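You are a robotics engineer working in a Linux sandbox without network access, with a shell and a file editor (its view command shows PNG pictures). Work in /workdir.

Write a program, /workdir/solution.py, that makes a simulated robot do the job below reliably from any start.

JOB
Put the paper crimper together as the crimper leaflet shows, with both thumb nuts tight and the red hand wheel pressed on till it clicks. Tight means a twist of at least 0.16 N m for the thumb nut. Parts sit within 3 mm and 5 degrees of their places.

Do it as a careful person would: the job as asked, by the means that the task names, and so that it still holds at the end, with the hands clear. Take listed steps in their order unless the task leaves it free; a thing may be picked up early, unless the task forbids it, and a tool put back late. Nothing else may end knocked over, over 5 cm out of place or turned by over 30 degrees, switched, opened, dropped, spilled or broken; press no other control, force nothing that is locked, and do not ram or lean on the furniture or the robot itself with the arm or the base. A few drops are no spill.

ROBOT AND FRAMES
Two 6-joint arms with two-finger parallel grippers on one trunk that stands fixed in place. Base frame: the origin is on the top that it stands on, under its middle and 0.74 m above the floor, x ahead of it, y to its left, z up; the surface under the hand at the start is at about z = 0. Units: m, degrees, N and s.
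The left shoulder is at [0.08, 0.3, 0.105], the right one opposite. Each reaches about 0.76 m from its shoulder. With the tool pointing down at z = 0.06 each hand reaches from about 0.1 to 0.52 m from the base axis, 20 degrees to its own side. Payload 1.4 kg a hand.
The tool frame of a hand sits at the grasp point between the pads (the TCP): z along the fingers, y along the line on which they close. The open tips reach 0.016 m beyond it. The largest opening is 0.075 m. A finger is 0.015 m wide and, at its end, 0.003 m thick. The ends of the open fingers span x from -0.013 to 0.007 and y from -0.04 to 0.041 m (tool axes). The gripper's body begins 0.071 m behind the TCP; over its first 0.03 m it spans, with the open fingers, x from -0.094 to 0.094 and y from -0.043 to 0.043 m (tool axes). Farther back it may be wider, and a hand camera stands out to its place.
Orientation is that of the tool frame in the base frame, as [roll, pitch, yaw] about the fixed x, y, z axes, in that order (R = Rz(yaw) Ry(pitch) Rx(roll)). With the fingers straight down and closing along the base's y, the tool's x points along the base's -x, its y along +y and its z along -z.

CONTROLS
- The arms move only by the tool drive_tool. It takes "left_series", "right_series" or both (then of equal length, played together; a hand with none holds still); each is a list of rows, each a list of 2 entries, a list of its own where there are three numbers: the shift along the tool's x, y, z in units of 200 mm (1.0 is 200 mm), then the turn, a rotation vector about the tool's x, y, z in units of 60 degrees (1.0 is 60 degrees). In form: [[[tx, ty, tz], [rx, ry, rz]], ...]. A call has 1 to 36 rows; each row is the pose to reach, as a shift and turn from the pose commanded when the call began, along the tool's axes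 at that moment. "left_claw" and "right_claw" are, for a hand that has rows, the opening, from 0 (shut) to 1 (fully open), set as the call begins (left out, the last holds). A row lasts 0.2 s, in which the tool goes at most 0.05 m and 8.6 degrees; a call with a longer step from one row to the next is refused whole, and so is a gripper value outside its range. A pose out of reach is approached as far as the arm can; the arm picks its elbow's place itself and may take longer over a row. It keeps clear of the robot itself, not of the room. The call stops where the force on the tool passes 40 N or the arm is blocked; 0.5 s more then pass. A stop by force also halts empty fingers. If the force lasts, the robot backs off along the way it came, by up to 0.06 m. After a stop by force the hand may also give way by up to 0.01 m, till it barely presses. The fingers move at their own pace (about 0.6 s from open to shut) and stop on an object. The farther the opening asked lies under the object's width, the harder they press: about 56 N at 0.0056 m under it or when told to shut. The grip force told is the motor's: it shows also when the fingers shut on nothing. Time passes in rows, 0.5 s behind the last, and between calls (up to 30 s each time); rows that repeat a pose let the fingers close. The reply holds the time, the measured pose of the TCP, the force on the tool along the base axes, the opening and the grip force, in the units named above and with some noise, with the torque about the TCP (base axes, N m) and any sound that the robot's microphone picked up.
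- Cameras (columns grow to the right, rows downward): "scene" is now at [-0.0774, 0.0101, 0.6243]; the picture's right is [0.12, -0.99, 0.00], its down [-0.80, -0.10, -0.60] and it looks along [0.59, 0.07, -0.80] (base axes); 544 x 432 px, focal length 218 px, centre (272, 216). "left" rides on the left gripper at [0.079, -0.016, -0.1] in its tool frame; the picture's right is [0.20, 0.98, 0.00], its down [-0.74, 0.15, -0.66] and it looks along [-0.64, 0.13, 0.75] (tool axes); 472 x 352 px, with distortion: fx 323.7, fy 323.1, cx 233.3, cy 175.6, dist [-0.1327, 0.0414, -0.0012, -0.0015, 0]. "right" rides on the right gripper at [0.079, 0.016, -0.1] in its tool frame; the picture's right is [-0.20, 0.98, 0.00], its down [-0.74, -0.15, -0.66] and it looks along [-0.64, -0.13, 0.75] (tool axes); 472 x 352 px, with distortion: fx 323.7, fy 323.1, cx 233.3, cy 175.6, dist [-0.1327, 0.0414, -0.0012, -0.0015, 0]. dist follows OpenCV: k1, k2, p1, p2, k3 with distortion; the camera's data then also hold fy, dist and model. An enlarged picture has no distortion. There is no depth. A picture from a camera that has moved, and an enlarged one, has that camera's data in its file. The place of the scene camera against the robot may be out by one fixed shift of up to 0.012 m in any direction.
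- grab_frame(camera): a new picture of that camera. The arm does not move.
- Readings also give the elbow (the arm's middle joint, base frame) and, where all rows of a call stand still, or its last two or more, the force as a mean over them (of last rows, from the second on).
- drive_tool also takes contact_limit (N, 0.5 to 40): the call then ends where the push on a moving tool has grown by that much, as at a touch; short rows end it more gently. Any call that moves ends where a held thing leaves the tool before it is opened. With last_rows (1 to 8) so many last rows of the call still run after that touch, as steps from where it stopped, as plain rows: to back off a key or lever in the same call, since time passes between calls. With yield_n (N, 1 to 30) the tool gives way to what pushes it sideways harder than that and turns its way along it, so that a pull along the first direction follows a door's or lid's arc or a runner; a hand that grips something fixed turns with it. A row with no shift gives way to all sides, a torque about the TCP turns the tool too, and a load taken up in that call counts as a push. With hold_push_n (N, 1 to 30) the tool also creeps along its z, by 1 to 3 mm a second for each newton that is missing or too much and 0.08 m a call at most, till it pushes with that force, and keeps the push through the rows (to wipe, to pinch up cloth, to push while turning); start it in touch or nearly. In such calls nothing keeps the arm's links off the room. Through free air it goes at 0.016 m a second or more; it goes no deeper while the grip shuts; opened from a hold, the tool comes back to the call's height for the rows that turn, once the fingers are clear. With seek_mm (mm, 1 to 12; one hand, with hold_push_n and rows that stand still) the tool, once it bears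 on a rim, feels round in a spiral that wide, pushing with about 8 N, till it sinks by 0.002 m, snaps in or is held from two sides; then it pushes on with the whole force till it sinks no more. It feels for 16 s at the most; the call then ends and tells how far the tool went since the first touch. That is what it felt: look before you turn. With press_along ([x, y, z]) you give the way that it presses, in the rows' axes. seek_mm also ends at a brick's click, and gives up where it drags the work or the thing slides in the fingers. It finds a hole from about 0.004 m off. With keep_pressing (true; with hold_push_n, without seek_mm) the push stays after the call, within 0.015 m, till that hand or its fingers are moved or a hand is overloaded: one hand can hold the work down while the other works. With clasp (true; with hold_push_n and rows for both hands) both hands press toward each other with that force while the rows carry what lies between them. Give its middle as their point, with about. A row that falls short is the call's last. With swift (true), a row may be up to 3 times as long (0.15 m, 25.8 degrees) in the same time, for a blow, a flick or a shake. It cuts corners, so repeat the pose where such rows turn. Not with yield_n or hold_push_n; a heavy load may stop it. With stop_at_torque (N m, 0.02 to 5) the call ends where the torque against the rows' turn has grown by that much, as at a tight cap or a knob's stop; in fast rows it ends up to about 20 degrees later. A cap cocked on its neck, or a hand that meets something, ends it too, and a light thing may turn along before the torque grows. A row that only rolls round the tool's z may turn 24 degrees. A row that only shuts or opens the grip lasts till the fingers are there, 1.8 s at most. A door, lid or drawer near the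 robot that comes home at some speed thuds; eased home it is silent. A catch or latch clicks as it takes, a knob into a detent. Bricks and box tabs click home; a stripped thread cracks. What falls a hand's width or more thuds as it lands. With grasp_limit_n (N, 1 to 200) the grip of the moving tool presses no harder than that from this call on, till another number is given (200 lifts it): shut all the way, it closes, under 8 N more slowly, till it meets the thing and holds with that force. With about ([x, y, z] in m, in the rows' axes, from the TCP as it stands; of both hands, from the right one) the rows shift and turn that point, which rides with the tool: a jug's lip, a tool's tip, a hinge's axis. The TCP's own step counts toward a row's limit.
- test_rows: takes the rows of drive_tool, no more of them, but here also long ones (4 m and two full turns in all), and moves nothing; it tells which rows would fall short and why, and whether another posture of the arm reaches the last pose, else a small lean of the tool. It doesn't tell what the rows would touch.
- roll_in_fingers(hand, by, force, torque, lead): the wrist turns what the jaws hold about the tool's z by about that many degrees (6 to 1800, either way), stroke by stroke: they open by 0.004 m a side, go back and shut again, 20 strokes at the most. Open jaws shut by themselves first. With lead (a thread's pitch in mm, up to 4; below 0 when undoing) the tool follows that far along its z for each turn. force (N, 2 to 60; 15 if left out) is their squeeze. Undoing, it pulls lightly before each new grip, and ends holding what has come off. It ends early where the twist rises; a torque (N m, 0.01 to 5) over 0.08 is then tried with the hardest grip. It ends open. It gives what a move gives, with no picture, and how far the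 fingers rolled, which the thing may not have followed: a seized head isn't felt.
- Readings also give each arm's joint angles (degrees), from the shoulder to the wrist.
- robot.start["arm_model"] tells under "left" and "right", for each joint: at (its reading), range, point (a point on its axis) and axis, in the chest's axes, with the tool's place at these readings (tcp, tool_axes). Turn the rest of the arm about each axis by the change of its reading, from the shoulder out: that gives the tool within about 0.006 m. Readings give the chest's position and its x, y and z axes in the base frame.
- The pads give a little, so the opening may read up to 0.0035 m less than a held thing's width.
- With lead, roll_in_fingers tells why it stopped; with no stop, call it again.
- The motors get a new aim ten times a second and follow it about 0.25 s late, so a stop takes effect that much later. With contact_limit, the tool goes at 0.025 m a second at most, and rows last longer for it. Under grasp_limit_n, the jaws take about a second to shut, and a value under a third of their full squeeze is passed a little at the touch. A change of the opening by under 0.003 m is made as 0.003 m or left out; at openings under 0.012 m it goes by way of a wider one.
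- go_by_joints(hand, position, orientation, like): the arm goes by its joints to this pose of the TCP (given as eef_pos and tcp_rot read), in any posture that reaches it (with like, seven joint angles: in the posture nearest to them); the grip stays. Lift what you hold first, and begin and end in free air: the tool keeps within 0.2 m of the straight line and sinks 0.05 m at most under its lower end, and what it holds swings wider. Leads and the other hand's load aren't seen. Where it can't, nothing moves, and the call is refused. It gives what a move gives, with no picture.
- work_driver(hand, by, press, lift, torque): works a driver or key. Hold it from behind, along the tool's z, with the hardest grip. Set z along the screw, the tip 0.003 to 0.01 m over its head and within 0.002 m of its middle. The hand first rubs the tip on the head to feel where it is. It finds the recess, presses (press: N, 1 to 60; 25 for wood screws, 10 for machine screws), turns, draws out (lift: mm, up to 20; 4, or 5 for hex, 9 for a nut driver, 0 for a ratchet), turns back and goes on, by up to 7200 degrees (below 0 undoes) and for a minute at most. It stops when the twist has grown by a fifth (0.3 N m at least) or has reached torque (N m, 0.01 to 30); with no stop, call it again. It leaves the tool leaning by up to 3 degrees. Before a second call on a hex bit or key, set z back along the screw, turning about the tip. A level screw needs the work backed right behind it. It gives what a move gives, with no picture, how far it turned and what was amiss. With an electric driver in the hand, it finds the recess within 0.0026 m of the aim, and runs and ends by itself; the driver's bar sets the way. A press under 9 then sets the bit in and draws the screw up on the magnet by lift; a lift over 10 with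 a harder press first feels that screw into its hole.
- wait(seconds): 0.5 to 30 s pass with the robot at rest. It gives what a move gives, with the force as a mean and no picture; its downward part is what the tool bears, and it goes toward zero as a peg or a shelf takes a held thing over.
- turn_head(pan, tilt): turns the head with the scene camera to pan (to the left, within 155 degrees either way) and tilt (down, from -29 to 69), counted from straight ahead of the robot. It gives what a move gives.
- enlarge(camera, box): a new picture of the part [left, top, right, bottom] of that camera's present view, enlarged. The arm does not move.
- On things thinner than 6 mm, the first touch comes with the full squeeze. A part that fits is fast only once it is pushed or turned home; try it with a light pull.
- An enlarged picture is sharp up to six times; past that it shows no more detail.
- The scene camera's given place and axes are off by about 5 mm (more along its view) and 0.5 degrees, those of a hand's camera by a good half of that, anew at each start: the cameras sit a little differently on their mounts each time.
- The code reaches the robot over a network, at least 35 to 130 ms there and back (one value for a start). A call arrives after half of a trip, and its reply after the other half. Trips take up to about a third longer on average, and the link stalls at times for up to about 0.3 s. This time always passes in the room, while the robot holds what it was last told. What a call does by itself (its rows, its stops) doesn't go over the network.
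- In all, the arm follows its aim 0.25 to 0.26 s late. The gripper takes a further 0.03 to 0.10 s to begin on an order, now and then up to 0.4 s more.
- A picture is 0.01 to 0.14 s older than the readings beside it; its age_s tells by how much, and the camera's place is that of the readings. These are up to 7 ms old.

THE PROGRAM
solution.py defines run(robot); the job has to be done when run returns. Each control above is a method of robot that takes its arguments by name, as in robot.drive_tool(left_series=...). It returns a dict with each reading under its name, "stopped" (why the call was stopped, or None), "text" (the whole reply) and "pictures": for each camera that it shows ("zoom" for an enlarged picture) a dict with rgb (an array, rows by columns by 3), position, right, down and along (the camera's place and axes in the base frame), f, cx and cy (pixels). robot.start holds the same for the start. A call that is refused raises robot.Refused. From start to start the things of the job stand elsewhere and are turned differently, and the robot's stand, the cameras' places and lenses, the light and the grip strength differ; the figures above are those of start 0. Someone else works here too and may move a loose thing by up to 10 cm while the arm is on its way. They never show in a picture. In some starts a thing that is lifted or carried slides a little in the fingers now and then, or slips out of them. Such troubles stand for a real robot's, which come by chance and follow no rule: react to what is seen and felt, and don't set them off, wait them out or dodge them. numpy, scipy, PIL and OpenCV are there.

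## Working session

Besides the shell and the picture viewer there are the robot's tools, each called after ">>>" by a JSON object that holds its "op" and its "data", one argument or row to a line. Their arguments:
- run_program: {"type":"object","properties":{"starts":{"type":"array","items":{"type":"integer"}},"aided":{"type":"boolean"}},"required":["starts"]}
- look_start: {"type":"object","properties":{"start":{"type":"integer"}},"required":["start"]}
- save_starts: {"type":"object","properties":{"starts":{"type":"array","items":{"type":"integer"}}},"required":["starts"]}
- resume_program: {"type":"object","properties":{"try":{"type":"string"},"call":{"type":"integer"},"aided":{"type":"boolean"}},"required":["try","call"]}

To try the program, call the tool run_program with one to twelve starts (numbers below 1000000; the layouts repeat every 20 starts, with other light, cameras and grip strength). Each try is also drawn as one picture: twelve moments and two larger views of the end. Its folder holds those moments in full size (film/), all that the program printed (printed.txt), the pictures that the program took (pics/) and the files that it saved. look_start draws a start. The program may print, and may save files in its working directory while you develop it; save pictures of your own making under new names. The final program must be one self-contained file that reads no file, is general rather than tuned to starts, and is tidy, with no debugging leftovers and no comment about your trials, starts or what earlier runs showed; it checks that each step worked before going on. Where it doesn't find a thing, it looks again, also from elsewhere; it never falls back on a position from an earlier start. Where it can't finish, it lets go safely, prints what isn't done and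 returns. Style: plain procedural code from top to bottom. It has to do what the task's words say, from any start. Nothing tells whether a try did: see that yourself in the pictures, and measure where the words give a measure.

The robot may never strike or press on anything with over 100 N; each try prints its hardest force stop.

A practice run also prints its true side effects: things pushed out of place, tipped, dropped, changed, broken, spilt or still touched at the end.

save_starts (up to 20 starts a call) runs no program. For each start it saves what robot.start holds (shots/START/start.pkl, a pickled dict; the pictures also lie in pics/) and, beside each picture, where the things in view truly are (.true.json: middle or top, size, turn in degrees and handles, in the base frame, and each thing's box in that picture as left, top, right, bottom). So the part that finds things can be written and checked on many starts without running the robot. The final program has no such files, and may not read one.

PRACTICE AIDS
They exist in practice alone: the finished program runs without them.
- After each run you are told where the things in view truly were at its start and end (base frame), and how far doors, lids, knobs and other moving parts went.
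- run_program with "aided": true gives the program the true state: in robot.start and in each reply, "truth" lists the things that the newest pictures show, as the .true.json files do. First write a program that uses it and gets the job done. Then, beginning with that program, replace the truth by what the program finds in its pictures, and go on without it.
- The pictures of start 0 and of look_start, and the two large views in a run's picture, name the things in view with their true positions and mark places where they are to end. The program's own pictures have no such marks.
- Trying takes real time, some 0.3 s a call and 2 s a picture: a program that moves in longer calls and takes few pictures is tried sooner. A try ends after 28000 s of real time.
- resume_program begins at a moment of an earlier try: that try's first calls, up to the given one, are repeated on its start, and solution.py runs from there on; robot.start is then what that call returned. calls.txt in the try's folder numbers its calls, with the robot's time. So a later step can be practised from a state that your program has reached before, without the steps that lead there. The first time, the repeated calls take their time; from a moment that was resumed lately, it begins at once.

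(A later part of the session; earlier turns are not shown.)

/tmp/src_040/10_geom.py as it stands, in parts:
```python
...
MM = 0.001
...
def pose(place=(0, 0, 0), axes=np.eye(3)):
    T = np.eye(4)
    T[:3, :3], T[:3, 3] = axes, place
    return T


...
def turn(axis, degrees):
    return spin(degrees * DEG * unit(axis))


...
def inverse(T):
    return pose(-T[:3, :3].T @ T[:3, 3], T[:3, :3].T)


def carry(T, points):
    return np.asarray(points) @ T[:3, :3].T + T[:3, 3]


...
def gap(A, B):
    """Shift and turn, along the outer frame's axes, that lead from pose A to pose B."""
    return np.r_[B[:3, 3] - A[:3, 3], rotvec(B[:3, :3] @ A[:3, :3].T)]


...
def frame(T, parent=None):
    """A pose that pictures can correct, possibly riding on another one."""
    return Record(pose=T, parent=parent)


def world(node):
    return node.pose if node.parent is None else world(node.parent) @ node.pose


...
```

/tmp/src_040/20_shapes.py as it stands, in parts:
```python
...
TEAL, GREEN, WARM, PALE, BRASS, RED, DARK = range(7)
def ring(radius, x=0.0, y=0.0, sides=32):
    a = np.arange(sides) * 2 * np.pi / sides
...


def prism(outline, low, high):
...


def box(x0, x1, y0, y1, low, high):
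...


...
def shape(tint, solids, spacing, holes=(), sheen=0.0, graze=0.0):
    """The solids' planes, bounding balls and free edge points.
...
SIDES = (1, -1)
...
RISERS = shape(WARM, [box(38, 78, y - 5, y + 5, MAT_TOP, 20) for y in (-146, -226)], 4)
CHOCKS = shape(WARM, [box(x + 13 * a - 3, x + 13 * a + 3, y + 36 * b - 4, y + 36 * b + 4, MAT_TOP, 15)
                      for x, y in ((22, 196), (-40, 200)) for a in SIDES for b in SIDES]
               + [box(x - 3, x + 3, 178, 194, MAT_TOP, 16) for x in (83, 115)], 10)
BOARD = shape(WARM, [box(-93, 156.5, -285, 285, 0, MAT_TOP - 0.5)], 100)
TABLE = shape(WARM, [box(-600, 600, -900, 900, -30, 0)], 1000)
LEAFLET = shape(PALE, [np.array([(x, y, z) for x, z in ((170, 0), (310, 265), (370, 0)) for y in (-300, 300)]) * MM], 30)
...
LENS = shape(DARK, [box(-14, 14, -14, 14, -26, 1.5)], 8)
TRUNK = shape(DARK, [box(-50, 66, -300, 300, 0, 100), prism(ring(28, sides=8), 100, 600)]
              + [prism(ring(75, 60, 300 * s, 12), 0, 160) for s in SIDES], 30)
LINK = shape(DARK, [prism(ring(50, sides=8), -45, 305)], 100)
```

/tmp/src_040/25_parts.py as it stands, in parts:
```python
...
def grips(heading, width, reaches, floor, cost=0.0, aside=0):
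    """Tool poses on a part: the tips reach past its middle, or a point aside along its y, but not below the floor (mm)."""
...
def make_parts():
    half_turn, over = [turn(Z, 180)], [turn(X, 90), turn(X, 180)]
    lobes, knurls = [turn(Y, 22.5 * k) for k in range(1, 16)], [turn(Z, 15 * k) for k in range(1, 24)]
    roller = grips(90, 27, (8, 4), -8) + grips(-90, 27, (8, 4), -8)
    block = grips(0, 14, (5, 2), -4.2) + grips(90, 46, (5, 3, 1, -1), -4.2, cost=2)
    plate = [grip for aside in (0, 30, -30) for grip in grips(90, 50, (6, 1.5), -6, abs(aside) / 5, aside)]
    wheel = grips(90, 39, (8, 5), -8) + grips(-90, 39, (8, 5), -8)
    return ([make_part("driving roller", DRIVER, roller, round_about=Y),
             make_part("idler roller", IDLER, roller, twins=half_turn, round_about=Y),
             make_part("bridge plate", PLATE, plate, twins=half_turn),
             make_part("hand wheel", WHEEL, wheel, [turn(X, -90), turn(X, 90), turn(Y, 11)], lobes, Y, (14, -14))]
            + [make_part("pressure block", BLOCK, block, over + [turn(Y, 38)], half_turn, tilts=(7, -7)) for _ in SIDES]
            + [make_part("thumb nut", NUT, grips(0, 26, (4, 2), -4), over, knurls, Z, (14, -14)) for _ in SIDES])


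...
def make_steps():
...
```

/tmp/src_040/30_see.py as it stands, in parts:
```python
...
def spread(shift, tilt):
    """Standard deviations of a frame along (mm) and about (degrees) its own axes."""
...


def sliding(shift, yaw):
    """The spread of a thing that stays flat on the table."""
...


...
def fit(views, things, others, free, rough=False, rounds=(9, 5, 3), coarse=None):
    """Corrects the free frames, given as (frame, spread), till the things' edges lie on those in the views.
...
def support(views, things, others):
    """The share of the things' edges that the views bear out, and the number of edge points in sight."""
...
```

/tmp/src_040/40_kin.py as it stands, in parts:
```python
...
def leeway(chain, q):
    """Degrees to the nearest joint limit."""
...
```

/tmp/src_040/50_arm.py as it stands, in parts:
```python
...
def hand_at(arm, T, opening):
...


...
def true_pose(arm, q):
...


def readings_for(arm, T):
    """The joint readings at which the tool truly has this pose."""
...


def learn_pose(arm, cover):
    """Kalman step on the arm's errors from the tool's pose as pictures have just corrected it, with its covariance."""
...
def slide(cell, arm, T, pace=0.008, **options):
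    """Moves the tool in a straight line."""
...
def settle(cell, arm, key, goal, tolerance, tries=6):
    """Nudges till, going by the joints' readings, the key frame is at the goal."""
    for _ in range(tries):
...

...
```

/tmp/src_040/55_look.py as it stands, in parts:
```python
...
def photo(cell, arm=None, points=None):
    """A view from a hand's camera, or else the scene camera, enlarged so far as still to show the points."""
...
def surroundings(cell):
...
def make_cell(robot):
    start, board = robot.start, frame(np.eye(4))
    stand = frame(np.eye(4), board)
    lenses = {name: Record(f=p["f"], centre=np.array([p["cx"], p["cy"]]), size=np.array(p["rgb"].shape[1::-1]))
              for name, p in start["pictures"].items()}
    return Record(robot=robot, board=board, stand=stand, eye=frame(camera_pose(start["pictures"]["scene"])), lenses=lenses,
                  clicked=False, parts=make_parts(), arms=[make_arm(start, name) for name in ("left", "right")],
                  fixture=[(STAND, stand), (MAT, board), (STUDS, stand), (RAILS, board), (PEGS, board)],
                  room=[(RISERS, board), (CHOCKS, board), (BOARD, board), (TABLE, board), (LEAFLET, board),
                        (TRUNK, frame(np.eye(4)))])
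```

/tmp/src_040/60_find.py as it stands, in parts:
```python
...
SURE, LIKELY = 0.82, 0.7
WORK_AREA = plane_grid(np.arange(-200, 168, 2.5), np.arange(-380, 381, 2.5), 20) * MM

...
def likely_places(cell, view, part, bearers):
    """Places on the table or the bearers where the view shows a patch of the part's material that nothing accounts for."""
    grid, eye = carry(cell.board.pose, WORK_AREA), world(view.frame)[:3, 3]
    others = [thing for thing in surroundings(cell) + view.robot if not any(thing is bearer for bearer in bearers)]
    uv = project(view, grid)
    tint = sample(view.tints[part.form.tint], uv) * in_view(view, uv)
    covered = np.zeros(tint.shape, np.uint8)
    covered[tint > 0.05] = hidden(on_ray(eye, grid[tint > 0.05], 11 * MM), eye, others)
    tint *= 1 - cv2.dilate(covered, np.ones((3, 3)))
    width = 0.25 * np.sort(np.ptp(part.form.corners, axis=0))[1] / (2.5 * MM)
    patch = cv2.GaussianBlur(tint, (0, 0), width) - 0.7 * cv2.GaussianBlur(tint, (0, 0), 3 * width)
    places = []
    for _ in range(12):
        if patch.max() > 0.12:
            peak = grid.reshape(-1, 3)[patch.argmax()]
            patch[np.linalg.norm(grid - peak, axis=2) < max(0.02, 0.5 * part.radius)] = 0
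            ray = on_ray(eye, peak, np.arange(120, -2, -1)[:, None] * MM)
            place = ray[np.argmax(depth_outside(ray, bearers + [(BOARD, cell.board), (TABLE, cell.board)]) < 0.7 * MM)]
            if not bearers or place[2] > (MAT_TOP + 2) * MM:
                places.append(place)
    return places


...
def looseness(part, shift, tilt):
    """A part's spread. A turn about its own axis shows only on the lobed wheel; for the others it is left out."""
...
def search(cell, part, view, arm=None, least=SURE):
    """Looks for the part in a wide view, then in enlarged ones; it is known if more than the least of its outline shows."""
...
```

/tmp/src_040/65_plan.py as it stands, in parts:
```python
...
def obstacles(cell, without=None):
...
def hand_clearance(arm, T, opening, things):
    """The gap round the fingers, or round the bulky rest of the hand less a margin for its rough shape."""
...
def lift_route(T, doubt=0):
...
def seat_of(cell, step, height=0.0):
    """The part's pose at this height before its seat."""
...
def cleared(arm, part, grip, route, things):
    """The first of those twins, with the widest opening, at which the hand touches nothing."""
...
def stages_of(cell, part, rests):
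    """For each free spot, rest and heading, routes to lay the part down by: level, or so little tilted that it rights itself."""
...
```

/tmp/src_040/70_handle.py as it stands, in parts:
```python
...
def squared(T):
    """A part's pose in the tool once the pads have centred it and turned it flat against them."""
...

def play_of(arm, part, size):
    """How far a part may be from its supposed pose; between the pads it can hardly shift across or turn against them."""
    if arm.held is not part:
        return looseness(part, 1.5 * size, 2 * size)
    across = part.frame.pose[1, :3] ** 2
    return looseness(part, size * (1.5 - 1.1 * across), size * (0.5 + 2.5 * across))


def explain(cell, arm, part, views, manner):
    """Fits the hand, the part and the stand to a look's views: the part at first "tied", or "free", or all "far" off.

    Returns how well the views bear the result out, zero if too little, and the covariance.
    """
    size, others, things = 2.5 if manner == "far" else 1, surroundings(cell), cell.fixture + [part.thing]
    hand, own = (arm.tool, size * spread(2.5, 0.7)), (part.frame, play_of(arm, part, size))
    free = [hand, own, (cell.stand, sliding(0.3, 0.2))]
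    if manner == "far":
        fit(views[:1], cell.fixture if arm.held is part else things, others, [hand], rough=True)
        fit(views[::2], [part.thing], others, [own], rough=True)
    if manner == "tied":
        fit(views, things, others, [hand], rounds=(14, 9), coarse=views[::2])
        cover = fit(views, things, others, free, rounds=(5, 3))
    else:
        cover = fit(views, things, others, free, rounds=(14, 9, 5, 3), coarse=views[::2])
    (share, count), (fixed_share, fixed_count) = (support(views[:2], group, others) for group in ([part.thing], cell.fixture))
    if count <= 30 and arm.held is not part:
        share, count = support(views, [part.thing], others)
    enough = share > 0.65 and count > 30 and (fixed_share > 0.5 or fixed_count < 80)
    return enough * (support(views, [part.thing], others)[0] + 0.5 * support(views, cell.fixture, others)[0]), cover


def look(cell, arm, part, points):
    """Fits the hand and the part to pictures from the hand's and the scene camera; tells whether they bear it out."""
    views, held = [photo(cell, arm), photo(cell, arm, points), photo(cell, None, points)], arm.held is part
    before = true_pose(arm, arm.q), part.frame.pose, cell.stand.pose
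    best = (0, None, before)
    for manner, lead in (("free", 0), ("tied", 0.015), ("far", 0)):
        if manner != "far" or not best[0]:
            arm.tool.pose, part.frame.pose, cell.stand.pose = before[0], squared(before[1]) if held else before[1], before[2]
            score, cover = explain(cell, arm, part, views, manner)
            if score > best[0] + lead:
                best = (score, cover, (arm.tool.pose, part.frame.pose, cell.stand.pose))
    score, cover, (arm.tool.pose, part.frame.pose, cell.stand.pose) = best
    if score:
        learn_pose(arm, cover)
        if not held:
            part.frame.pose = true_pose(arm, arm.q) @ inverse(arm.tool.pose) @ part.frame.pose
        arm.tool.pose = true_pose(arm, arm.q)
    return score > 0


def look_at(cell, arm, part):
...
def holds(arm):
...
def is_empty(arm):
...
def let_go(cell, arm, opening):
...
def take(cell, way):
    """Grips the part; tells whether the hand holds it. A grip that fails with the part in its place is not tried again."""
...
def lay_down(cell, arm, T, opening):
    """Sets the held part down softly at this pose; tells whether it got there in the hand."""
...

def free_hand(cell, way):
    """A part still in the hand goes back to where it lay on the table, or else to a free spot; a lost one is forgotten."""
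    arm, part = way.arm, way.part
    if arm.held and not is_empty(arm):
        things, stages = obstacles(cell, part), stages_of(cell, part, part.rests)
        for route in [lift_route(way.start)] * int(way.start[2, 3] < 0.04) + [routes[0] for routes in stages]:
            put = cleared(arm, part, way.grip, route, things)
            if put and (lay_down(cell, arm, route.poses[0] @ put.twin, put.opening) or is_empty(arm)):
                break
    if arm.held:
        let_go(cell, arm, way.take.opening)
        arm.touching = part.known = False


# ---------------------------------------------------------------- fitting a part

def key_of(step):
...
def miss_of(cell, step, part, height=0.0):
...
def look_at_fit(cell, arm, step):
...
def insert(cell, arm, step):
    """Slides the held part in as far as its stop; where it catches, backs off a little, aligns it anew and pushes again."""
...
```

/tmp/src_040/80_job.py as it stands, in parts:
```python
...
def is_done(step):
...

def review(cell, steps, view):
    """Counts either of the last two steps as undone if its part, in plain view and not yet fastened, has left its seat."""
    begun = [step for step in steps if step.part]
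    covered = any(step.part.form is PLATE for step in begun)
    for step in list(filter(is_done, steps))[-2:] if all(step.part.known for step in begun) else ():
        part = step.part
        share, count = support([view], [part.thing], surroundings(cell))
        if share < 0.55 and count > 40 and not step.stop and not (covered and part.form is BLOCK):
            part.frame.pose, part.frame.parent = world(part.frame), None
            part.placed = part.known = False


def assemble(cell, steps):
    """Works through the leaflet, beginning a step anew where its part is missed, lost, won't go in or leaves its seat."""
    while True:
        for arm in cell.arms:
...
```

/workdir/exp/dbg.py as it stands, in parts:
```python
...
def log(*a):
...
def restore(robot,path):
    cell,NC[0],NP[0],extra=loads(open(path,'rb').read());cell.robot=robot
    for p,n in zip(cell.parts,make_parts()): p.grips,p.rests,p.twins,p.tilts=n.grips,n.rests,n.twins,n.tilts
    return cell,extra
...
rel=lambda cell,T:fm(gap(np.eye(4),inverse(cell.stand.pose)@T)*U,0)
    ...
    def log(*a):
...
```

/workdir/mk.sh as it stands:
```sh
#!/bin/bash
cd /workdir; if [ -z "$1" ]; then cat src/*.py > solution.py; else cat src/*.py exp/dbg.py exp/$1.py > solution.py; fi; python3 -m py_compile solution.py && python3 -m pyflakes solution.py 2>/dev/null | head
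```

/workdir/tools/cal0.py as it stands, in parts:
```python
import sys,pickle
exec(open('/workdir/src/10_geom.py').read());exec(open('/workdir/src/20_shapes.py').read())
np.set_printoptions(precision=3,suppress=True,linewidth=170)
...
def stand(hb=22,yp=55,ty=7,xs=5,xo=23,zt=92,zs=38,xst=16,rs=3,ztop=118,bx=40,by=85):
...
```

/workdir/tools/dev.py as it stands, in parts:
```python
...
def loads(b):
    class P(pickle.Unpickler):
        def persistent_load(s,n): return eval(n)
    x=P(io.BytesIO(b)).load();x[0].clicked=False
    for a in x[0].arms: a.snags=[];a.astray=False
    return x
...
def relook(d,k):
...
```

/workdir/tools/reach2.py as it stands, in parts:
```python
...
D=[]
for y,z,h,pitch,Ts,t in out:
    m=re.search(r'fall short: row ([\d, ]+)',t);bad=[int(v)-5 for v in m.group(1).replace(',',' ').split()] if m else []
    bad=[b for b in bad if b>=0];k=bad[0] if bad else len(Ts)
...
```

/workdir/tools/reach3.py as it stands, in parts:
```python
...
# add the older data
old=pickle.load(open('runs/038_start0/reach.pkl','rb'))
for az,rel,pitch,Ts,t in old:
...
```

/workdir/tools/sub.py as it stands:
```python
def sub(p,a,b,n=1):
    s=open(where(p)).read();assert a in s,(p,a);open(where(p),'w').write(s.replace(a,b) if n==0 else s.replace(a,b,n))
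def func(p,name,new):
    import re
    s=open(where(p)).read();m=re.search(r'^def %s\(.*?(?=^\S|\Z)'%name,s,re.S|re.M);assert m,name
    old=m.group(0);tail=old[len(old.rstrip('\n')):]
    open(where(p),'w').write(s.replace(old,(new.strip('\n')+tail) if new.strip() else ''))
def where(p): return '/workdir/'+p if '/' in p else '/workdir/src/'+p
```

```bash
cd /workdir; cat > tools/seat_test.py <<'EOF'
import sys;sys.path.insert(0,'tools')
from dev import *
import re,os
steps=make_steps()
for d in sorted(glob.glob('runs/039*')+glob.glob('runs/04[02]*')):
    last=None;out=[]
    for l in open(d+'/log.txt'):
        m=re.match(r' L(\d+) c\d+',l)
        if m: last=int(m.group(1))
        if l.startswith(('> insert','>>> ABORT')):
            st,pics=pickle.load(open(f'{d}/L{last:03d}.pkl','rb'));cell,arm,part,points,a=loads(st)
            if arm.held is not part: continue
            W=world(part.frame);rel=inverse(cell.stand.pose)@W
            step=min((s for s in steps if s.name==part.name),key=lambda s:np.linalg.norm(s.seat-rel[:3,3]))
            step.twin=min(part.twins,key=lambda S:np.linalg.norm(gap(S,rel)[3:]))
            T=seat_of(cell,step)@inverse(part.frame.pose)
            out.append('%s %.1f/%.0f'%(part.name[:2],1e3*hand_clearance(arm,T,arm.opening,obstacles(cell,part)),leeway(arm.chain,readings_for(arm,T))))
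    print(d[5:],' '.join(out))
EOF
python3 tools/seat_test.py
```

```text
039_start25 dr 3.9/38 id 5.4/34 pr 1.8/29 pr 1.9/26 br 15.1/29 th 1.6/35 th 3.3/33 ha 0.1/40
039_start26 dr 4.3/49 id 6.1/43 pr 1.7/27 pr 0.9/49 br 14.8/21 th 4.8/25 th 3.6/26 ha 1.1/43
039_start33 dr 4.8/51 id 7.4/44 pr 1.3/25
039_start35 dr 4.6/43 id 6.7/37 pr 2.7/25 pr 2.8/47 br 14.3/25 th 3.2/20 th 6.3/22 ha 2.7/41
040_start21 dr 3.5/45 id 8.4/37 pr 2.9/21 pr 3.8/25 br 14.3/24 th 3.0/22 th 4.9/27 ha 1.9/45
040_start22 dr 3.2/45 id 5.6/40 pr 3.1/23 pr 2.6/22 br 14.9/26 th 3.1/28 th 4.0/34 ha -0.1/39
040_start24 dr 5.2/42 id 6.2/36 pr 3.4/26 pr 1.7/26 br 14.8/23 th 3.0/27 th 3.2/27 ha 3.3/44
040_start27 dr 1.1/43 id 5.8/38 pr 2.4/23 pr 3.5/34 br 14.7/27 th 4.1/28 th 4.7/31 ha 1.7/43
040_start28 dr 4.3/45 id 5.9/39 pr 3.1/24 pr 1.0/25 br 14.6/28 th 3.3/29 th 4.0/32 ha 1.6/43
040_start29 dr 2.5/42 id 6.0/37 pr 2.9/26 pr 1.0/26 br 15.0/28 th 2.9/25 th 3.6/32 ha 2.7/41
040_start30 dr 4.3/40 id 5.2/34 pr 3.9/42 pr 3.7/46 br 14.9/29 th 2.1/34 th 3.9/32 ha 1.6/36
040_start53 dr 5.2/51 id 6.1/43 pr 2.8/25 pr 1.0/12 br 13.9/31 th 3.2/27 th 4.6/31 ha 3.9/32
042_start20 dr 2.7/47 id 6.2/43 pr 1.4/23 pr 1.3/24 br 16.2/24 th 4.2/23 th 4.4/24 ha -8.1/41
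042_start31 dr 5.2/49 id 6.7/42 pr 0.8/29 pr 1.4/22 br 14.3/27 th 4.3/33 th 3.6/32 ha 2.3/46
042_start32 dr 4.8/44 id 6.2/38 pr 1.5/32
042_start36 dr 1.5/45 id 6.4/41 pr 2.3/25 pr 2.7/32 br 14.5/27 th 3.7/30 th 4.4/31 ha 0.9/45 ha -2.5/30
042_start37 dr 4.1/46 id 7.3/37 pr 0.5/50 pr 0.8/46 br 16.1/25 th 2.4/21 th 3.8/31 ha 1.9/43 ha -1.6/31
042_start38 dr 4.0/45 id 6.2/39 pr 2.2/27 pr 1.4/25 br 18.7/20 th 3.5/24 th 4.4/30 ha 2.9/45
042_start39 dr 4.9/41 id 5.9/34 pr 2.8/26 pr 1.6/36 br 14.7/28 th 3.0/25 th 4.8/32 ha -1.3/44
042_start43 dr 4.1/44 id 7.3/35 pr 2.2/23 pr 2.2/21 br 14.4/24 th 3.4/23
```

```bash
cd /workdir; cat > tools/reach4.py <<'EOF'
import sys;sys.path.insert(0,'tools')
from reach2 import *
old=pickle.load(open('runs/038_start0/reach.pkl','rb'))
for az,rel,pitch,Ts,t in old:
    m=re.search(r'fall short: row ([\d, ]+)',t);bad=[int(v)-5 for v in m.group(1).replace(',',' ').split()] if m else []
    bad=[b for b in bad if b>=0];D.append((None,az+rel,pitch,Ts,bad[0] if bad else len(Ts)))
S=[]
for y,h,pitch,Ts,k in D:
    if k==0: continue
    for i in range(0,len(Ts),2):
        if Ts[i][0,3]>0.06 and abs(Ts[i][1,3])<0.26 and -12<i-k<8:
            hand=hand_at(arm,Ts[i],0.075);S.append(([np.vstack([carry(world(n),f.probes[::2]) for f,n in g]) for g in (hand[:2],hand[2:])],i<k,Ts[i],h,pitch))
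lab=np.array([s[1] for s in S]);print(len(S),lab.mean())
def dm(slope): return np.array([min(np.hypot(p[:,0]+slope*p[:,2],p[:,1]).min()-m for p,m in zip(s[0],(0,0.004))) for s in S])*1e3
def ds(h): return np.array([min(np.maximum(np.hypot(p[:,0]-0.06,p[:,1]+0.3),1000*(p[:,2]-h)).min()-m for p,m in zip(s[0],(0,0.004))) for s in S])*1e3
M={s:dm(s) for s in (0,0.1,0.15,0.2,0.25)};H={h:ds(h) for h in (0.1,0.13,0.16,0.25)}
res=[]
for s,r,h,R in product(M,range(30,62,4),H,range(60,100,5)):
    ok=(M[s]>r)&(H[h]>R);res.append((2*(ok&~lab).sum()+(~ok&lab).sum(),(ok&~lab).sum(),(~ok&lab).sum(),s,r,h,R))
for r in sorted(res)[:8]: print(r)
EOF
python3 tools/reach4.py
```

```text
1884 0.690552016985138
(np.int64(341), np.int64(64), np.int64(213), 0.25, 50, 0.13, 85)
(np.int64(342), np.int64(75), np.int64(192), 0.25, 50, 0.13, 80)
(np.int64(346), np.int64(61), np.int64(224), 0.25, 50, 0.16, 85)
(np.int64(347), np.int64(72), np.int64(203), 0.25, 50, 0.16, 80)
(np.int64(348), np.int64(61), np.int64(226), 0.25, 50, 0.25, 85)
(np.int64(350), np.int64(55), np.int64(240), 0.25, 50, 0.13, 90)
(np.int64(352), np.int64(72), np.int64(208), 0.25, 50, 0.25, 80)
(np.int64(353), np.int64(92), np.int64(169), 0.25, 50, 0.13, 75)
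```

```bash
cd /workdir; python3 - <<'EOF'
import sys;sys.path.insert(0,'tools')
from sub import *
sub('20_shapes.py','''TRUNK = shape(DARK, [box(-50, 66, -300, 300, 0, 100), prism(ring(28, sides=8), 100, 600)]
              + [prism(ring(75, 60, 300 * s, 12), 0, 160) for s in SIDES], 30)
''','''MAST = np.vstack([prism(ring(50, -z / 4, sides=16), z, z + 1) for z in (0, 480)])
TRUNK = shape(DARK, [MAST] + [prism(ring(80, 60, 300 * s, 12), 0, 160) for s in SIDES]
              + [box(25, 108, 190 * s, 300 * s, 0, 12) for s in SIDES], 30)
''')
sub('25_parts.py','''    wheel = grips(90, 39, (8, 5), -8) + grips(-90, 39, (8, 5), -8)
''','''    wheel = grips(90, 39, (8, 5), -8, aside=-3) + grips(-90, 39, (8, 5), -8)
''')
sub('60_find.py','np.arange(-200, 168, 2.5)','np.arange(-265, 168, 2.5)')
sub('60_find.py','''    others = [thing for thing in surroundings(cell) + view.robot if not any(thing is bearer for bearer in bearers)]
''','''    others = [thing for thing in surroundings(cell) + view.robot + [cell.trunk] if all(thing is not b for b in bearers)]
''')
sub('55_look.py','''    stand = frame(np.eye(4), board)
''','''    stand, trunk = frame(np.eye(4), board), (TRUNK, frame(np.eye(4)))
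''')
sub('55_look.py','''                  room=[(RISERS, board), (CHOCKS, board), (BOARD, board), (TABLE, board), (LEAFLET, board),
                        (TRUNK, frame(np.eye(4)))])''','''                  room=[(form, board) for form in (RISERS, CHOCKS, BOARD, TABLE, LEAFLET)] + [trunk], trunk=trunk)''')
func('70_handle.py','explain','''def explain(cell, arm, part, views, manner):
    """Fits the hand, the part and the stand to a look's views: the part at first "tied", or "free", or all "far" off.

    Returns the poses, their covariance, the share of the part's edges borne out and a score, zero if too little is.
    """
    size, others, things = 2.5 if manner == "far" else 1, surroundings(cell), cell.fixture + [part.thing]
    hand, own = (arm.tool, size * spread(2.5, 0.7)), (part.frame, play_of(arm, part, size))
    free = [hand, own, (cell.stand, sliding(0.3, 0.2))]
    if manner == "far":
        fit(views[:1], cell.fixture if arm.held is part else things, others, [hand], rough=True)
        fit(views[::2], [part.thing], others, [own], rough=True)
    if manner == "tied":
        fit(views, things, others, [hand], rounds=(14, 9), coarse=views[::2])
        cover = fit(views, things, others, free, rounds=(5, 3))
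    else:
        cover = fit(views, things, others, free, rounds=(14, 9, 5, 3), coarse=views[::2])
    (share, count), (fixed_share, fixed_count) = (support(views[:2], group, others) for group in ([part.thing], cell.fixture))
    if count <= 30 and arm.held is not part:
        share, count = support(views, [part.thing], others)
    enough = share > 0.65 and count > 30 and (fixed_share > 0.5 or fixed_count < 80)
    score = enough * (support(views, [part.thing], others)[0] + 0.5 * support(views, cell.fixture, others)[0])
    return Record(poses=(arm.tool.pose, part.frame.pose, cell.stand.pose), cover=cover, share=share, score=score)
''')
func('70_handle.py','look','''def look(cell, arm, part, points):
    """Fits the hand and the part to pictures from the hand's and the scene camera; tells whether they bear it out."""
    views, held = [photo(cell, arm), photo(cell, arm, points), photo(cell, None, points)], arm.held is part
    tool, lie, stand = true_pose(arm, arm.q), part.frame.pose, cell.stand.pose
    best = Record(poses=(tool, lie, stand), share=0, score=0)
    for manner, pivot in [("free", 0), ("tied", 0), ("far", 0)] + [("far", by) for by in (-18, 18)] * held:
        if manner != "far" or best.share < 0.88:
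            arm.tool.pose, cell.stand.pose = tool, stand
            part.frame.pose = pivoted(squared(lie), pivot) if held else lie
            found = explain(cell, arm, part, views, manner)
            if found.score > best.score + 0.015 * (manner != "free"):
                best = found
    arm.tool.pose, part.frame.pose, cell.stand.pose = best.poses
    if best.score:
        learn_pose(arm, best.cover)
        if not held:
            part.frame.pose = true_pose(arm, arm.q) @ inverse(arm.tool.pose) @ part.frame.pose
        arm.tool.pose = true_pose(arm, arm.q)
    return best.score > 0
''')
sub('70_handle.py','''def play_of(arm, part, size):''','''def pivoted(T, by):
    """A part's pose in the tool once it has swung round between the pads by so many degrees."""
    return pose(0.01 * Z, turn(Y, by)) @ pose(-0.01 * Z) @ T


def play_of(arm, part, size):''')
EOF
cat > /tmp/t.py <<'EOF'
import sys;sys.path.insert(0,'tools')
from dev import *
for d,k in (('042_start20',73),('042_start20',76),('042_start20',77),('042_start20',78),('034_start34',4),('042_start38',34),('042_start36',89),('042_start37',118),('042_start37',35)):
    t=time.time();relook(d,k);print('   %.1f s'%(time.time()-t))
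EOF
export OMP_NUM_THREADS=1 OPENBLAS_NUM_THREADS=1; python3 /tmp/t.py
```

```text
start20 73 hand  ok 1.00/150 1.00/139 0.55/60 0.37/81 dT [-7.8 2.4 8.3 0.8 1.0 0.4] dP [-2.7 4.7 4.1 1.1 -8.2 0.2] at [92.2 190.0 37.4 1.1 -8.2 0.4]
   1.2 s
start20 76 hand  ok 0.97/141 0.97/111 0.87/143 0.74/326 dT [-0.5 0.3 1.0 0.0 -0.0 -0.0] dP [0.2 -0.7 -10.9 19.9 -1.0 0.1] at [-2.6 -108.9 31.5 19.4 -0.4 -0.1]
   2.6 s
start20 77 hand  ok 0.99/160 0.99/138 0.77/128 0.51/307 dT [-0.4 0.1 0.4 0.0 0.1 -0.1] dP [0.6 -5.0 -2.3 14.9 -2.7 0.2] at [0.6 -100.2 44.6 13.4 -4.1 0.8]
   1.7 s
start20 78 hand  ok 0.99/160 0.99/140 0.82/132 0.58/335 dT [-0.3 -0.2 -0.2 -0.1 0.1 -0.0] dP [0.2 -4.7 -1.7 14.5 -2.5 0.3] at [-0.0 -101.0 44.3 13.0 -3.5 -0.4]
   1.8 s
start34 4 drivi ok 0.95/159 0.94/151 0.98/181 0.94/511 dT [-3.8 -2.1 -2.2 0.3 0.1 -0.2] dP [0.0 0.2 -3.7 -0.8 -0.0 0.1] at [-3.8 0.6 109.9 0.6 0.9 0.0]
   1.6 s
start38 34 bridg ok 0.99/172 0.99/175 0.94/249 0.86/231 dT [-0.2 2.0 -1.1 -0.2 -0.2 0.2] dP [0.0 0.0 -6.4 1.9 0.0 -0.0] at [1.0 0.1 120.1 0.4 0.8 0.1]
   0.6 s
start36 89 hand  FAIL 1.00/126 1.00/128 0.00/9 0.54/286 dT [0.0 0.0 0.0 0.0 0.0 0.0] dP [0.0 0.0 0.0 0.0 0.0 0.0] at [0.2 -77.4 46.0 0.1 -22.9 0.2]
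   2.2 s
start37 118 hand  FAIL 1.00/122 1.00/123 0.00/8 0.41/347 dT [0.0 0.0 0.0 0.0 0.0 0.0] dP [0.0 0.0 0.0 0.0 0.0 0.0] at [0.1 -77.8 45.8 -0.3 -22.3 0.1]
   2.2 s
start37 35 press FAIL 0.00/0 0.00/0 0.72/124 0.28/27 dT [0.0 0.0 0.0 0.0 0.0 0.0] dP [0.0 0.0 0.0 0.0 0.0 0.0] at [0.4 55.7 99.6 0.0 -0.1 -0.1]
   1.7 s
```

```bash
cd /workdir; python3 - <<'EOF'
import sys;sys.path.insert(0,'tools')
from sub import *
sub('70_handle.py','''        if manner != "far" or best.share < 0.88:
''','''        if manner != "far" or best.share < (0.88 if held else 0.65):
''')
sub('70_handle.py','''    size, others, things = 2.5 if manner == "far" else 1, surroundings(cell), cell.fixture + [part.thing]
''','''    size, held = 2.5 if manner == "far" else 1, arm.held is part
    others, things = surroundings(cell), cell.fixture + [part.thing]
''')
sub('70_handle.py','cell.fixture if arm.held is part else things','cell.fixture if held else things')
sub('70_handle.py','if count <= 30 and arm.held is not part:','if count <= 30 and not held:')
sub('70_handle.py','(fixed_share > 0.5 or fixed_count < 80)','(fixed_share > (0.4 if held else 0.5) or fixed_count < 80)')
func('70_handle.py','free_hand','''def free_hand(cell, way):
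    """A part still in the hand goes back to where it lay on the table, or else to a free spot; a lost one is forgotten."""
    arm, part = way.arm, way.part
    if arm.held and not is_empty(arm):
        things, stages = obstacles(cell, part), stages_of(cell, part, part.rests)
        grip = Record(pose=inverse(part.frame.pose), width=way.grip.width)
        routes = [lift_route(way.start)] * int(way.start[2, 3] < 0.04) + [routes[0] for routes in stages]
        for hold, route in product((grip, way.grip), routes):
            put = cleared(arm, part, hold, route, things)
            if put and (lay_down(cell, arm, route.poses[0] @ put.twin, put.opening) or is_empty(arm)):
                break
    if arm.held:
        let_go(cell, arm, way.take.opening)
        arm.touching = part.known = False
''')
func('70_handle.py','align','''def can_seat(cell, arm, step):
    """Whether the part, as it now sits in the fingers, can get to its seat before the hand meets anything."""
    T = seat_of(cell, step) @ inverse(arm.held.frame.pose)
    return (leeway(arm.chain, readings_for(arm, T)) > 0
            and hand_clearance(arm, T, arm.opening, obstacles(cell, arm.held)) > -3 * MM)


def align(cell, arm, step, height):
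    """Looks and nudges till the held part is in line with its seat, at this height before it; tells whether it about is."""
    part, arm.touching = arm.held, height < step.entry
    for _ in range(3 if arm.touching else 8):
        if not (holds(arm) and look_at_fit(cell, arm, step) and can_seat(cell, arm, step)):
            return False
        miss = miss_of(cell, step, part, height)
        if (np.abs(miss) < step.tolerance).all():
            break
        if np.linalg.norm(miss[:3]) > 6 * MM:
            if not slide(cell, arm, seat_of(cell, step, height + 1.5 * MM) @ inverse(part.frame.pose)):
                return False
        settle(cell, arm, part.frame.pose @ key_of(step), seat_of(cell, step, height) @ key_of(step), 0.75 * step.tolerance,
               2 if arm.touching else 6)
    return np.linalg.norm(miss[:3]) < 6 * MM
''')
func('80_job.py','review','''def review(cell, steps, view):
    """Counts the latest steps as undone where their parts, in plain view and not yet fastened, have left their seats."""
    done = list(filter(is_done, steps))
    pending = [step.part for step in steps if step.part and not step.part.placed]
    if any(not part.known or part.frame.pose[2, 3] > 0.05 for part in pending):
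        return
    for step in done:
        if step.name == done[-1].name and not step.stop:
            part, others = step.part, surroundings(cell)
            fit([view], [part.thing], others, [(part.frame, looseness(part, 0.5, 0.5))])
            share, count = support([view], [part.thing], others)
            if share < 0.55 and count > 40:
                part.frame.pose, part.frame.parent = world(part.frame), None
                part.placed = part.known = False
''')
EOF
export OMP_NUM_THREADS=1 OPENBLAS_NUM_THREADS=1; python3 /tmp/t.py | grep -v ' s$'; grep -n "share\b" src/70_handle.py
```

```text
start20 73 hand  ok 0.75/149 0.74/144 0.87/53 0.89/92 dT [-1.9 -0.7 -0.7 -0.1 0.1 0.2] dP [3.9 1.8 -4.1 -0.9 0.2 -0.0] at [98.8 187.1 29.2 -0.9 0.1 0.2]
start20 76 hand  ok 0.97/141 0.97/111 0.87/143 0.74/326 dT [-0.5 0.3 1.0 0.0 -0.0 -0.0] dP [0.2 -0.7 -10.9 19.9 -1.0 0.1] at [-2.6 -108.9 31.5 19.4 -0.4 -0.1]
start20 77 hand  ok 0.99/160 0.99/138 0.77/128 0.51/307 dT [-0.4 0.1 0.4 0.0 0.1 -0.1] dP [0.6 -5.0 -2.3 14.9 -2.7 0.2] at [0.6 -100.2 44.6 13.4 -4.1 0.8]
start20 78 hand  ok 0.99/160 0.99/140 0.82/132 0.58/335 dT [-0.3 -0.2 -0.2 -0.1 0.1 -0.0] dP [0.2 -4.7 -1.7 14.5 -2.5 0.3] at [-0.0 -101.0 44.3 13.0 -3.5 -0.4]
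start34 4 drivi ok 0.95/159 0.94/151 0.98/181 0.94/511 dT [-3.8 -2.1 -2.2 0.3 0.1 -0.2] dP [0.0 0.2 -3.7 -0.8 -0.0 0.1] at [-3.8 0.6 109.9 0.6 0.9 0.0]
start38 34 bridg ok 0.99/172 0.99/175 0.94/249 0.86/231 dT [-0.2 2.0 -1.1 -0.2 -0.2 0.2] dP [0.0 0.0 -6.4 1.9 0.0 -0.0] at [1.0 0.1 120.1 0.4 0.8 0.1]
start36 89 hand  ok 1.00/126 1.00/128 0.00/13 0.46/364 dT [-0.2 -0.9 -0.1 -0.1 0.2 -0.2] dP [-0.0 -0.1 0.0 0.0 -0.0 -0.0] at [-0.1 -78.5 45.9 0.0 -22.7 0.0]
start37 118 hand  ok 1.00/121 1.00/123 0.00/6 0.44/344 dT [-0.3 0.1 0.5 0.0 0.2 -0.0] dP [0.0 0.0 -0.0 -0.1 -0.1 -0.0] at [-0.3 -77.7 46.3 -0.4 -22.2 -0.1]
start37 35 press FAIL 0.00/0 0.00/0 0.72/124 0.28/27 dT [0.0 0.0 0.0 0.0 0.0 0.0] dP [0.0 0.0 0.0 0.0 0.0 0.0] at [0.4 55.7 99.6 0.0 -0.1 -0.1]
37:    Returns the poses, their covariance, the share of the part's edges borne out and a score, zero if too little is.
51:    (share, count), (fixed_share, fixed_count) = (support(views[:2], group, others) for group in ([part.thing], cell.fixture))
53:        share, count = support(views, [part.thing], others)
54:    enough = share > 0.65 and count > 30 and (fixed_share > (0.4 if held else 0.5) or fixed_count < 80)
56:    return Record(poses=(arm.tool.pose, part.frame.pose, cell.stand.pose), cover=cover, share=share, score=score)
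63:    best = Record(poses=(tool, lie, stand), share=0, score=0)
65:        if manner != "far" or best.share < (0.88 if held else 0.65):
```

```bash
cd /workdir; python3 - <<'EOF'
import sys;sys.path.insert(0,'tools')
from sub import *
sub('exp/dbg.py',"cell.robot=robot\n    for p,n","cell.robot=robot;cell.trunk=cell.room[-1]\n    for p,n")
sub('tools/dev.py',"x[0].clicked=False\n","x[0].clicked=False;x[0].trunk=x[0].room[-1]\n")
EOF
cat > tools/res.sh <<'EOF'
#!/bin/bash
# tools/res.sh RUN sK [upto] : build a solution that resumes there
cd /workdir; cat > exp/e43.py <<EOT

def run(robot):
    cell,extra=restore(robot,'/workdir/runs/$1/$2.pkl')
    steps=extra[0];UPTO[0]=${3:-8}
    next(s for s in steps if not is_done(s)).tries=0
    $4
    assemble(cell,steps)
    print([s.label for s in steps if not is_done(s)])
EOT
./mk.sh e43; grep "== kept $2 " runs/$1/log.txt
EOF
chmod +x tools/res.sh; sed -i 's/ && python3 -m pyflakes.*//' mk.sh; tools/res.sh 042_start32 s3 4
```

```text
== kept s3 at call 384
```

>>> {"op": "resume_program", "data": {
  "try": "042_start32",
  "call": 384
}}

```text
start 32: the program ran to its end; ended at 581 s after 139 calls; force stops 0; side effects: none; picture: runs/046_start32/film.png
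truly, at the start (base frame, m): driving roller middle [0.265, 0.19, 0.024], turned 10.0 degrees; idler roller middle [0.327, 0.196, 0.024], turned -8.0 degrees; pressure block middle [0.192, -0.113, 0.007], turned -172.0 degrees; pressure block middle [0.18, 0.037, 0.007], turned -176.0 degrees; bridge plate middle [0.363, -0.186, 0.023], turned -90.0 degrees; thumb nut middle [0.381, -0.059, 0.017], turned 176.0 degrees; thumb nut middle [0.445, -0.035, 0.017], turned -111.0 degrees; hand wheel middle [0.404, 0.186, 0.03], turned -180.0 degrees; crimper stand middle [0.305, 0.0, 0.064], turned -90.0 degrees; crimper project board middle [0.337, 0.0, 0.014], turned -90.0 degrees; crimper leaflet middle [0.58, 0.012, 0.133], turned -90.0 degrees; purple scrapbook album middle [0.617, 0.575, 0.048], turned -95.0 degrees; grey scrapbook album middle [0.617, 0.575, 0.016], turned -87.0 degrees; red twine spool middle [0.677, -0.53, 0.04], turned 90.0 degrees; green twine spool middle [0.637, -0.61, 0.04], turned 90.0 degrees
truly, at the end (base frame, m): driving roller middle [0.305, -0.009, 0.046], turned 0.0 degrees; idler roller middle [0.305, 0.0, 0.073], turned 180.0 degrees; pressure block middle [0.305, 0.054, 0.091], turned -90.0 degrees; pressure block middle [0.305, -0.055, 0.091], turned -90.0 degrees; bridge plate middle [0.363, -0.186, 0.023], turned -90.0 degrees; thumb nut middle [0.381, -0.059, 0.017], turned 176.0 degrees; thumb nut middle [0.445, -0.035, 0.017], turned -111.0 degrees; hand wheel middle [0.404, 0.186, 0.03], turned -180.0 degrees; purple scrapbook album middle [0.617, 0.575, 0.048], turned -95.0 degrees; grey scrapbook album middle [0.617, 0.575, 0.016], turned -87.0 degrees; green twine spool middle [0.637, -0.61, 0.04], turned 90.0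 degrees; red twine spool middle [0.677, -0.53, 0.04], turned 90.0 degrees; crimper stand middle [0.305, 0.0, 0.064], turned -90.0 degrees; crimper project board middle [0.337, 0.0, 0.014], turned -90.0 degrees
['bridge plate', 'left thumb nut', 'right thumb nut', 'hand wheel']
```

```bash
cd /workdir; grep -vE '^   (n|s) ' runs/046_start32/log.txt | cut -c1-170 | head -60; tools/res.sh 042_start20 s7
```

```text
> review idler 0.99/115 press 0.97/164 True stand [0.6 0.0 0.0 -0.0 0.0 -0.0]
== kept s3 at call 386
   b c388 0.95 [74 33 6 72 -65 -65]
> search c388 pressure block True [-225 38 7 72 -65 -65] cpu1
> choose c388 right pressure block stage[-51 120 18 0 -135 -119] right c23.4 w46 -174/30>90/23 op 16 16 from [-225 38 7 72 -65 -65] cpu59
 L34 c397 press ok sup 1.00/250 1.00/250 0.27/2 0.00/0 dT [-2.1 1.7 0.1 0.1 0.2 0.0] dP [1.8 -0.6 -2.4 -1.5 -0.5 0.1] at [-222.8 36.0 6.5 70.5 -64.3 -65.9]
 L35 c402 press ok sup 1.00/249 1.00/249 0.37/40 0.00/0 dT [0.3 0.1 -0.1 -0.0 -0.0 -0.0] dP [-0.4 0.0 2.3 -0.1 0.7 0.3] at [-225.1 36.2 6.6 70.6 -63.9 -65.2]
 L36 c407 press ok sup 1.00/250 1.00/250 0.00/0 0.00/0 dT [-0.1 0.0 0.0 0.0 0.0 0.0] dP [0.3 0.2 -1.3 -0.1 -0.2 0.0] at [-223.8 36.1 6.7 70.5 -64.0 -65.4]
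> take c408 True cpu3
 L37 c416 press ok sup 0.94/226 0.96/226 0.27/25 0.93/155 dT [-0.0 1.1 -0.2 -0.3 -0.2 -0.1] dP [-0.0 0.5 -0.2 2.0 0.1 0.2] at [-51.1 120.7 58.0 -95.5 -0.1 0.0]
 L38 c421 press ok sup 0.98/226 0.99/225 0.21/22 0.96/154 dT [-1.1 0.3 0.2 -0.2 -0.1 -0.0] dP [0.0 0.1 0.1 0.0 -0.0 0.0] at [-49.7 120.0 30.8 -96.7 -0.1 -0.4]
 L39 c426 press ok sup 1.00/226 1.00/226 0.21/22 0.94/160 dT [-1.4 0.4 0.0 -0.1 0.0 0.1] dP [-0.0 -0.1 -0.2 -0.1 0.0 -0.0] at [-51.9 118.4 20.9 -97.5 0.2 -0.0]
 L40 c434 press ok sup 1.00/250 1.00/250 0.98/65 0.98/157 dT [1.0 -0.3 -0.0 -0.1 -0.0 -0.1] dP [0.6 0.3 -0.7 7.1 0.5 -0.2] at [-51.6 120.1 16.7 -89.7 0.1 -0.3]
> lay_down c434 True cpu3
> free_hand c434 None cpu0
> review idler 0.99/117 press 0.98/164 True stand [0.5 0.0 0.0 -0.0 0.0 -0.0]
== kept s3_2 at call 442
> choose c442 right pressure block direct left c14.9 w46 90/-30>-90/60 op 16 16 from [-51 120 17 -90 0 -0] cpu1
 L41 c448 press ok sup 1.00/124 0.99/124 1.00/171 0.98/131 dT [-0.6 0.5 -0.8 0.1 0.2 0.1] dP [0.3 -0.5 0.1 -0.4 -0.1 0.5] at [-50.7 120.6 17.1 -90.1 0.6 0.1]
 L42 c453 press ok sup 0.98/124 1.00/124 0.99/156 0.98/105 dT [-1.1 -0.2 -0.6 0.1 0.2 -0.1] dP [0.1 0.2 0.0 -0.5 -0.0 -0.8] at [-50.4 120.7 16.9 -90.6 -0.0 -0.6]
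 L43 c458 press ok sup 0.99/124 1.00/124 0.99/166 0.95/95 dT [0.3 1.3 -0.6 0.1 0.2 0.3] dP [-0.3 0.5 -0.3 -0.2 0.0 0.2] at [-50.7 120.4 16.4 -90.8 0.2 -0.5]
> take c459 True cpu2
 L44 c469 press ok sup 1.00/120 1.00/120 0.80/109 0.72/248 dT [-0.7 -0.1 -0.4 -0.0 0.1 -0.1] dP [0.0 0.1 -2.6 -1.7 0.0 -0.0] at [-1.0 -52.7 134.4 -1.6 3.6 -179.2]
 L45 c486 press ok sup 1.00/120 1.00/120 0.83/116 0.76/203 dT [0.7 0.5 -0.1 0.0 -0.0 0.1] dP [-0.0 0.2 0.0 0.0 -0.0 -0.0] at [0.6 -54.9 126.7 -2.1 -1.0 179.3]
 L46 c495 press ok sup 1.00/120 1.00/120 0.81/114 0.76/192 dT [0.0 0.2 -0.3 0.0 0.1 0.0] dP [-0.0 0.1 0.0 -0.0 -0.0 -0.0] at [-0.2 -54.9 126.9 -0.3 -0.9 180.0]
 L47 c508 press FAIL sup 0.00/0 0.00/0 0.81/120 0.75/14 dT [0.0 0.0 0.0 0.0 0.0 0.0] dP [0.0 0.0 0.0 0.0 0.0 0.0] at [-0.2 -55.7 98.4 -0.3 0.5 179.8]
> insert c508 True cpu6
 L48 c514 press ok sup 1.00/104 0.99/105 0.96/92 0.90/106 dT [-0.0 0.1 -0.4 0.1 0.0 0.0] dP [0.4 0.5 -0.6 -0.6 0.0 -0.4] at [-0.5 -55.4 98.1 -0.0 -0.9 179.6]
> check_seat c514 True cpu1
> free_hand c514 None cpu0
>>> right pressure block True c514 real 258
> review press 0.98/164 press 0.98/170 True stand [0.6 -0.0 0.0 -0.0 0.0 -0.0]
== kept s7 at call 846
```

>>> {"op": "resume_program", "data": {
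  "try": "042_start20",
  "call": 846
}}

```text
start 20: the program ran to its end; ended at 1127 s after 133 calls; force stops 0; side effects: none; picture: runs/047_start20/film.png
truly, at the start (base frame, m): driving roller middle [0.265, 0.14, 0.024], turned 10.0 degrees; idler roller middle [0.327, 0.146, 0.024], turned -5.0 degrees; pressure block middle [0.225, -0.196, 0.023], turned -56.0 degrees; pressure block middle [0.231, -0.116, 0.023], turned 3.0 degrees; bridge plate middle [0.363, -0.236, 0.023], turned -90.0 degrees; thumb nut middle [0.446, -0.154, 0.017], turned -83.0 degrees; thumb nut middle [0.392, -0.035, 0.017], turned -144.0 degrees; hand wheel middle [0.404, 0.136, 0.03], turned -180.0 degrees; crimper project board middle [0.337, -0.05, 0.014], turned -90.0 degrees; crimper stand middle [0.305, -0.05, 0.064], turned -90.0 degrees; crimper leaflet middle [0.589, -0.053, 0.133], turned -87.0 degrees; purple scrapbook album middle [0.617, 0.525, 0.048], turned -95.0 degrees; grey scrapbook album middle [0.617, 0.525, 0.016], turned -87.0 degrees; red twine spool middle [0.677, -0.58, 0.04], turned 90.0 degrees; green twine spool middle [0.637, -0.66, 0.04], turned 90.0 degrees
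truly, at the end (base frame, m): driving roller middle [0.305, -0.059, 0.046], turned 180.0 degrees; idler roller middle [0.305, -0.049, 0.073], turned 180.0 degrees; pressure block middle [0.305, -0.104, 0.091], turned -90.0 degrees; pressure block middle [0.305, 0.005, 0.091], turned -90.0 degrees; bridge plate middle [0.305, -0.049, 0.107], turned -90.0 degrees; thumb nut middle [0.322, 0.005, 0.117], turned -77.0 degrees; thumb nut middle [0.288, -0.105, 0.117], turned 127.0 degrees; hand wheel middle [0.305, -0.126, 0.046], turned 180.0 degrees; purple scrapbook album middle [0.617, 0.525, 0.048], turned -95.0 degrees; grey scrapbook album middle [0.617, 0.525, 0.016], turned -87.0 degrees; crimper stand middle [0.305, -0.05, 0.064], turned -90.0 degrees; crimper project board middle [0.337, -0.05, 0.014], turned -90.0 degrees; red twine spool middle [0.677, -0.58, 0.04], turned 90.0 degrees; green twine spool middle [0.637, -0.66, 0.04], turned 90.0 degrees
[]
```

```bash
cd /workdir; grep -vE '^   (n|s) ' runs/047_start20/log.txt | cut -c1-170 | head -50
```

```text
> review thumb 1.00/110 thumb 0.98/110 True stand [0.6 0.1 0.0 -0.0 0.0 -0.2]
== kept s7 at call 848
> choose c848 hand wheel direct right c4.5 w39 90/45>90/45 op 16 16 from [95 185 33 -0 -0 0] cpu1
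 L73 c855 hand  ok sup 0.69/148 0.70/149 0.47/61 0.92/104 dT [-2.2 -0.4 -0.5 -0.1 0.2 0.2] dP [3.6 1.7 -4.4 -0.4 0.8 -1.7] at [98.5 187.0 28.9 -0.4 0.7 -1.5]
 L74 c861 hand  ok sup 0.76/129 0.77/133 0.91/27 0.95/75 dT [0.5 -0.9 -1.1 -0.1 0.0 -0.0] dP [-0.0 -0.4 -0.0 -0.8 -4.3 0.7] at [98.6 186.6 28.8 -1.2 -3.5 -0.8]
 L75 c867 hand  ok sup 1.00/110 1.00/119 0.00/0 1.00/45 dT [-0.4 -0.2 -0.8 -0.1 0.0 0.0] dP [1.8 -1.1 -0.4 1.0 -5.5 0.8] at [100.5 185.4 28.6 -0.3 -9.0 0.1]
> take c875 True cpu4
 L76 c884 hand  ok sup 1.00/150 0.97/117 0.95/78 0.66/329 dT [-0.4 0.3 0.8 0.1 0.0 -0.1] dP [0.2 0.3 -5.9 2.2 -0.3 0.1] at [-1.1 -107.0 37.1 2.0 0.3 -0.0]
 L77 c901 hand  ok sup 1.00/150 0.99/150 0.86/78 0.45/322 dT [-0.9 1.4 0.6 0.1 0.0 0.2] dP [-0.0 0.1 -0.1 -0.3 0.0 0.0] at [-0.7 -94.4 46.2 1.0 1.1 -0.3]
 L78 c910 hand  ok sup 1.00/150 0.97/150 0.88/78 0.53/322 dT [0.7 -1.0 -0.3 -0.2 -0.1 -0.2] dP [-0.0 -0.0 -0.0 0.0 0.0 -0.0] at [0.8 -96.5 45.0 0.2 0.5 -0.2]
 L79 c925 hand  ok sup 1.00/150 0.98/150 0.85/78 0.47/322 dT [-0.5 0.4 -0.1 -0.0 0.0 0.1] dP [0.0 -0.0 0.0 0.1 -0.0 -0.0] at [-0.5 -94.4 45.8 0.4 0.8 -0.1]
 L80 c930 hand  ok sup 1.00/150 0.98/150 0.85/78 0.47/325 dT [0.1 -0.2 -0.0 -0.0 -0.0 -0.0] dP [0.0 0.0 -0.0 -0.1 -0.0 -0.1] at [0.0 -94.7 45.6 0.0 0.6 -0.2]
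 L81 c937 hand  ok sup 0.97/138 0.96/138 0.85/53 0.51/317 dT [-0.5 -0.9 -0.8 0.1 -0.0 0.1] dP [0.2 0.6 -0.2 -0.7 -0.0 -0.5] at [-0.1 -78.8 44.4 -1.0 -0.3 -0.1]
> insert c937 True cpu8
> locate_hand c942 True cpu0
> brace c944 True cpu1
   ! 956 drive_tool None ['heard: snap']
> press c968 True cpu1
 L82 c974 hand  ok sup 1.00/128 1.00/128 0.98/66 0.56/460 dT [1.0 -1.0 0.4 0.1 -0.2 -0.2] dP [0.5 1.5 -0.8 -0.2 -0.7 -0.2] at [0.2 -75.9 44.8 -0.2 -0.7 -0.2]
> check_seat c974 True cpu1
> free_hand c974 None cpu0
>>> hand wheel True c974 real 246
> review thumb 0.99/110 hand  0.92/66 True stand [0.8 0.4 0.0 -0.0 0.0 -0.0]
```

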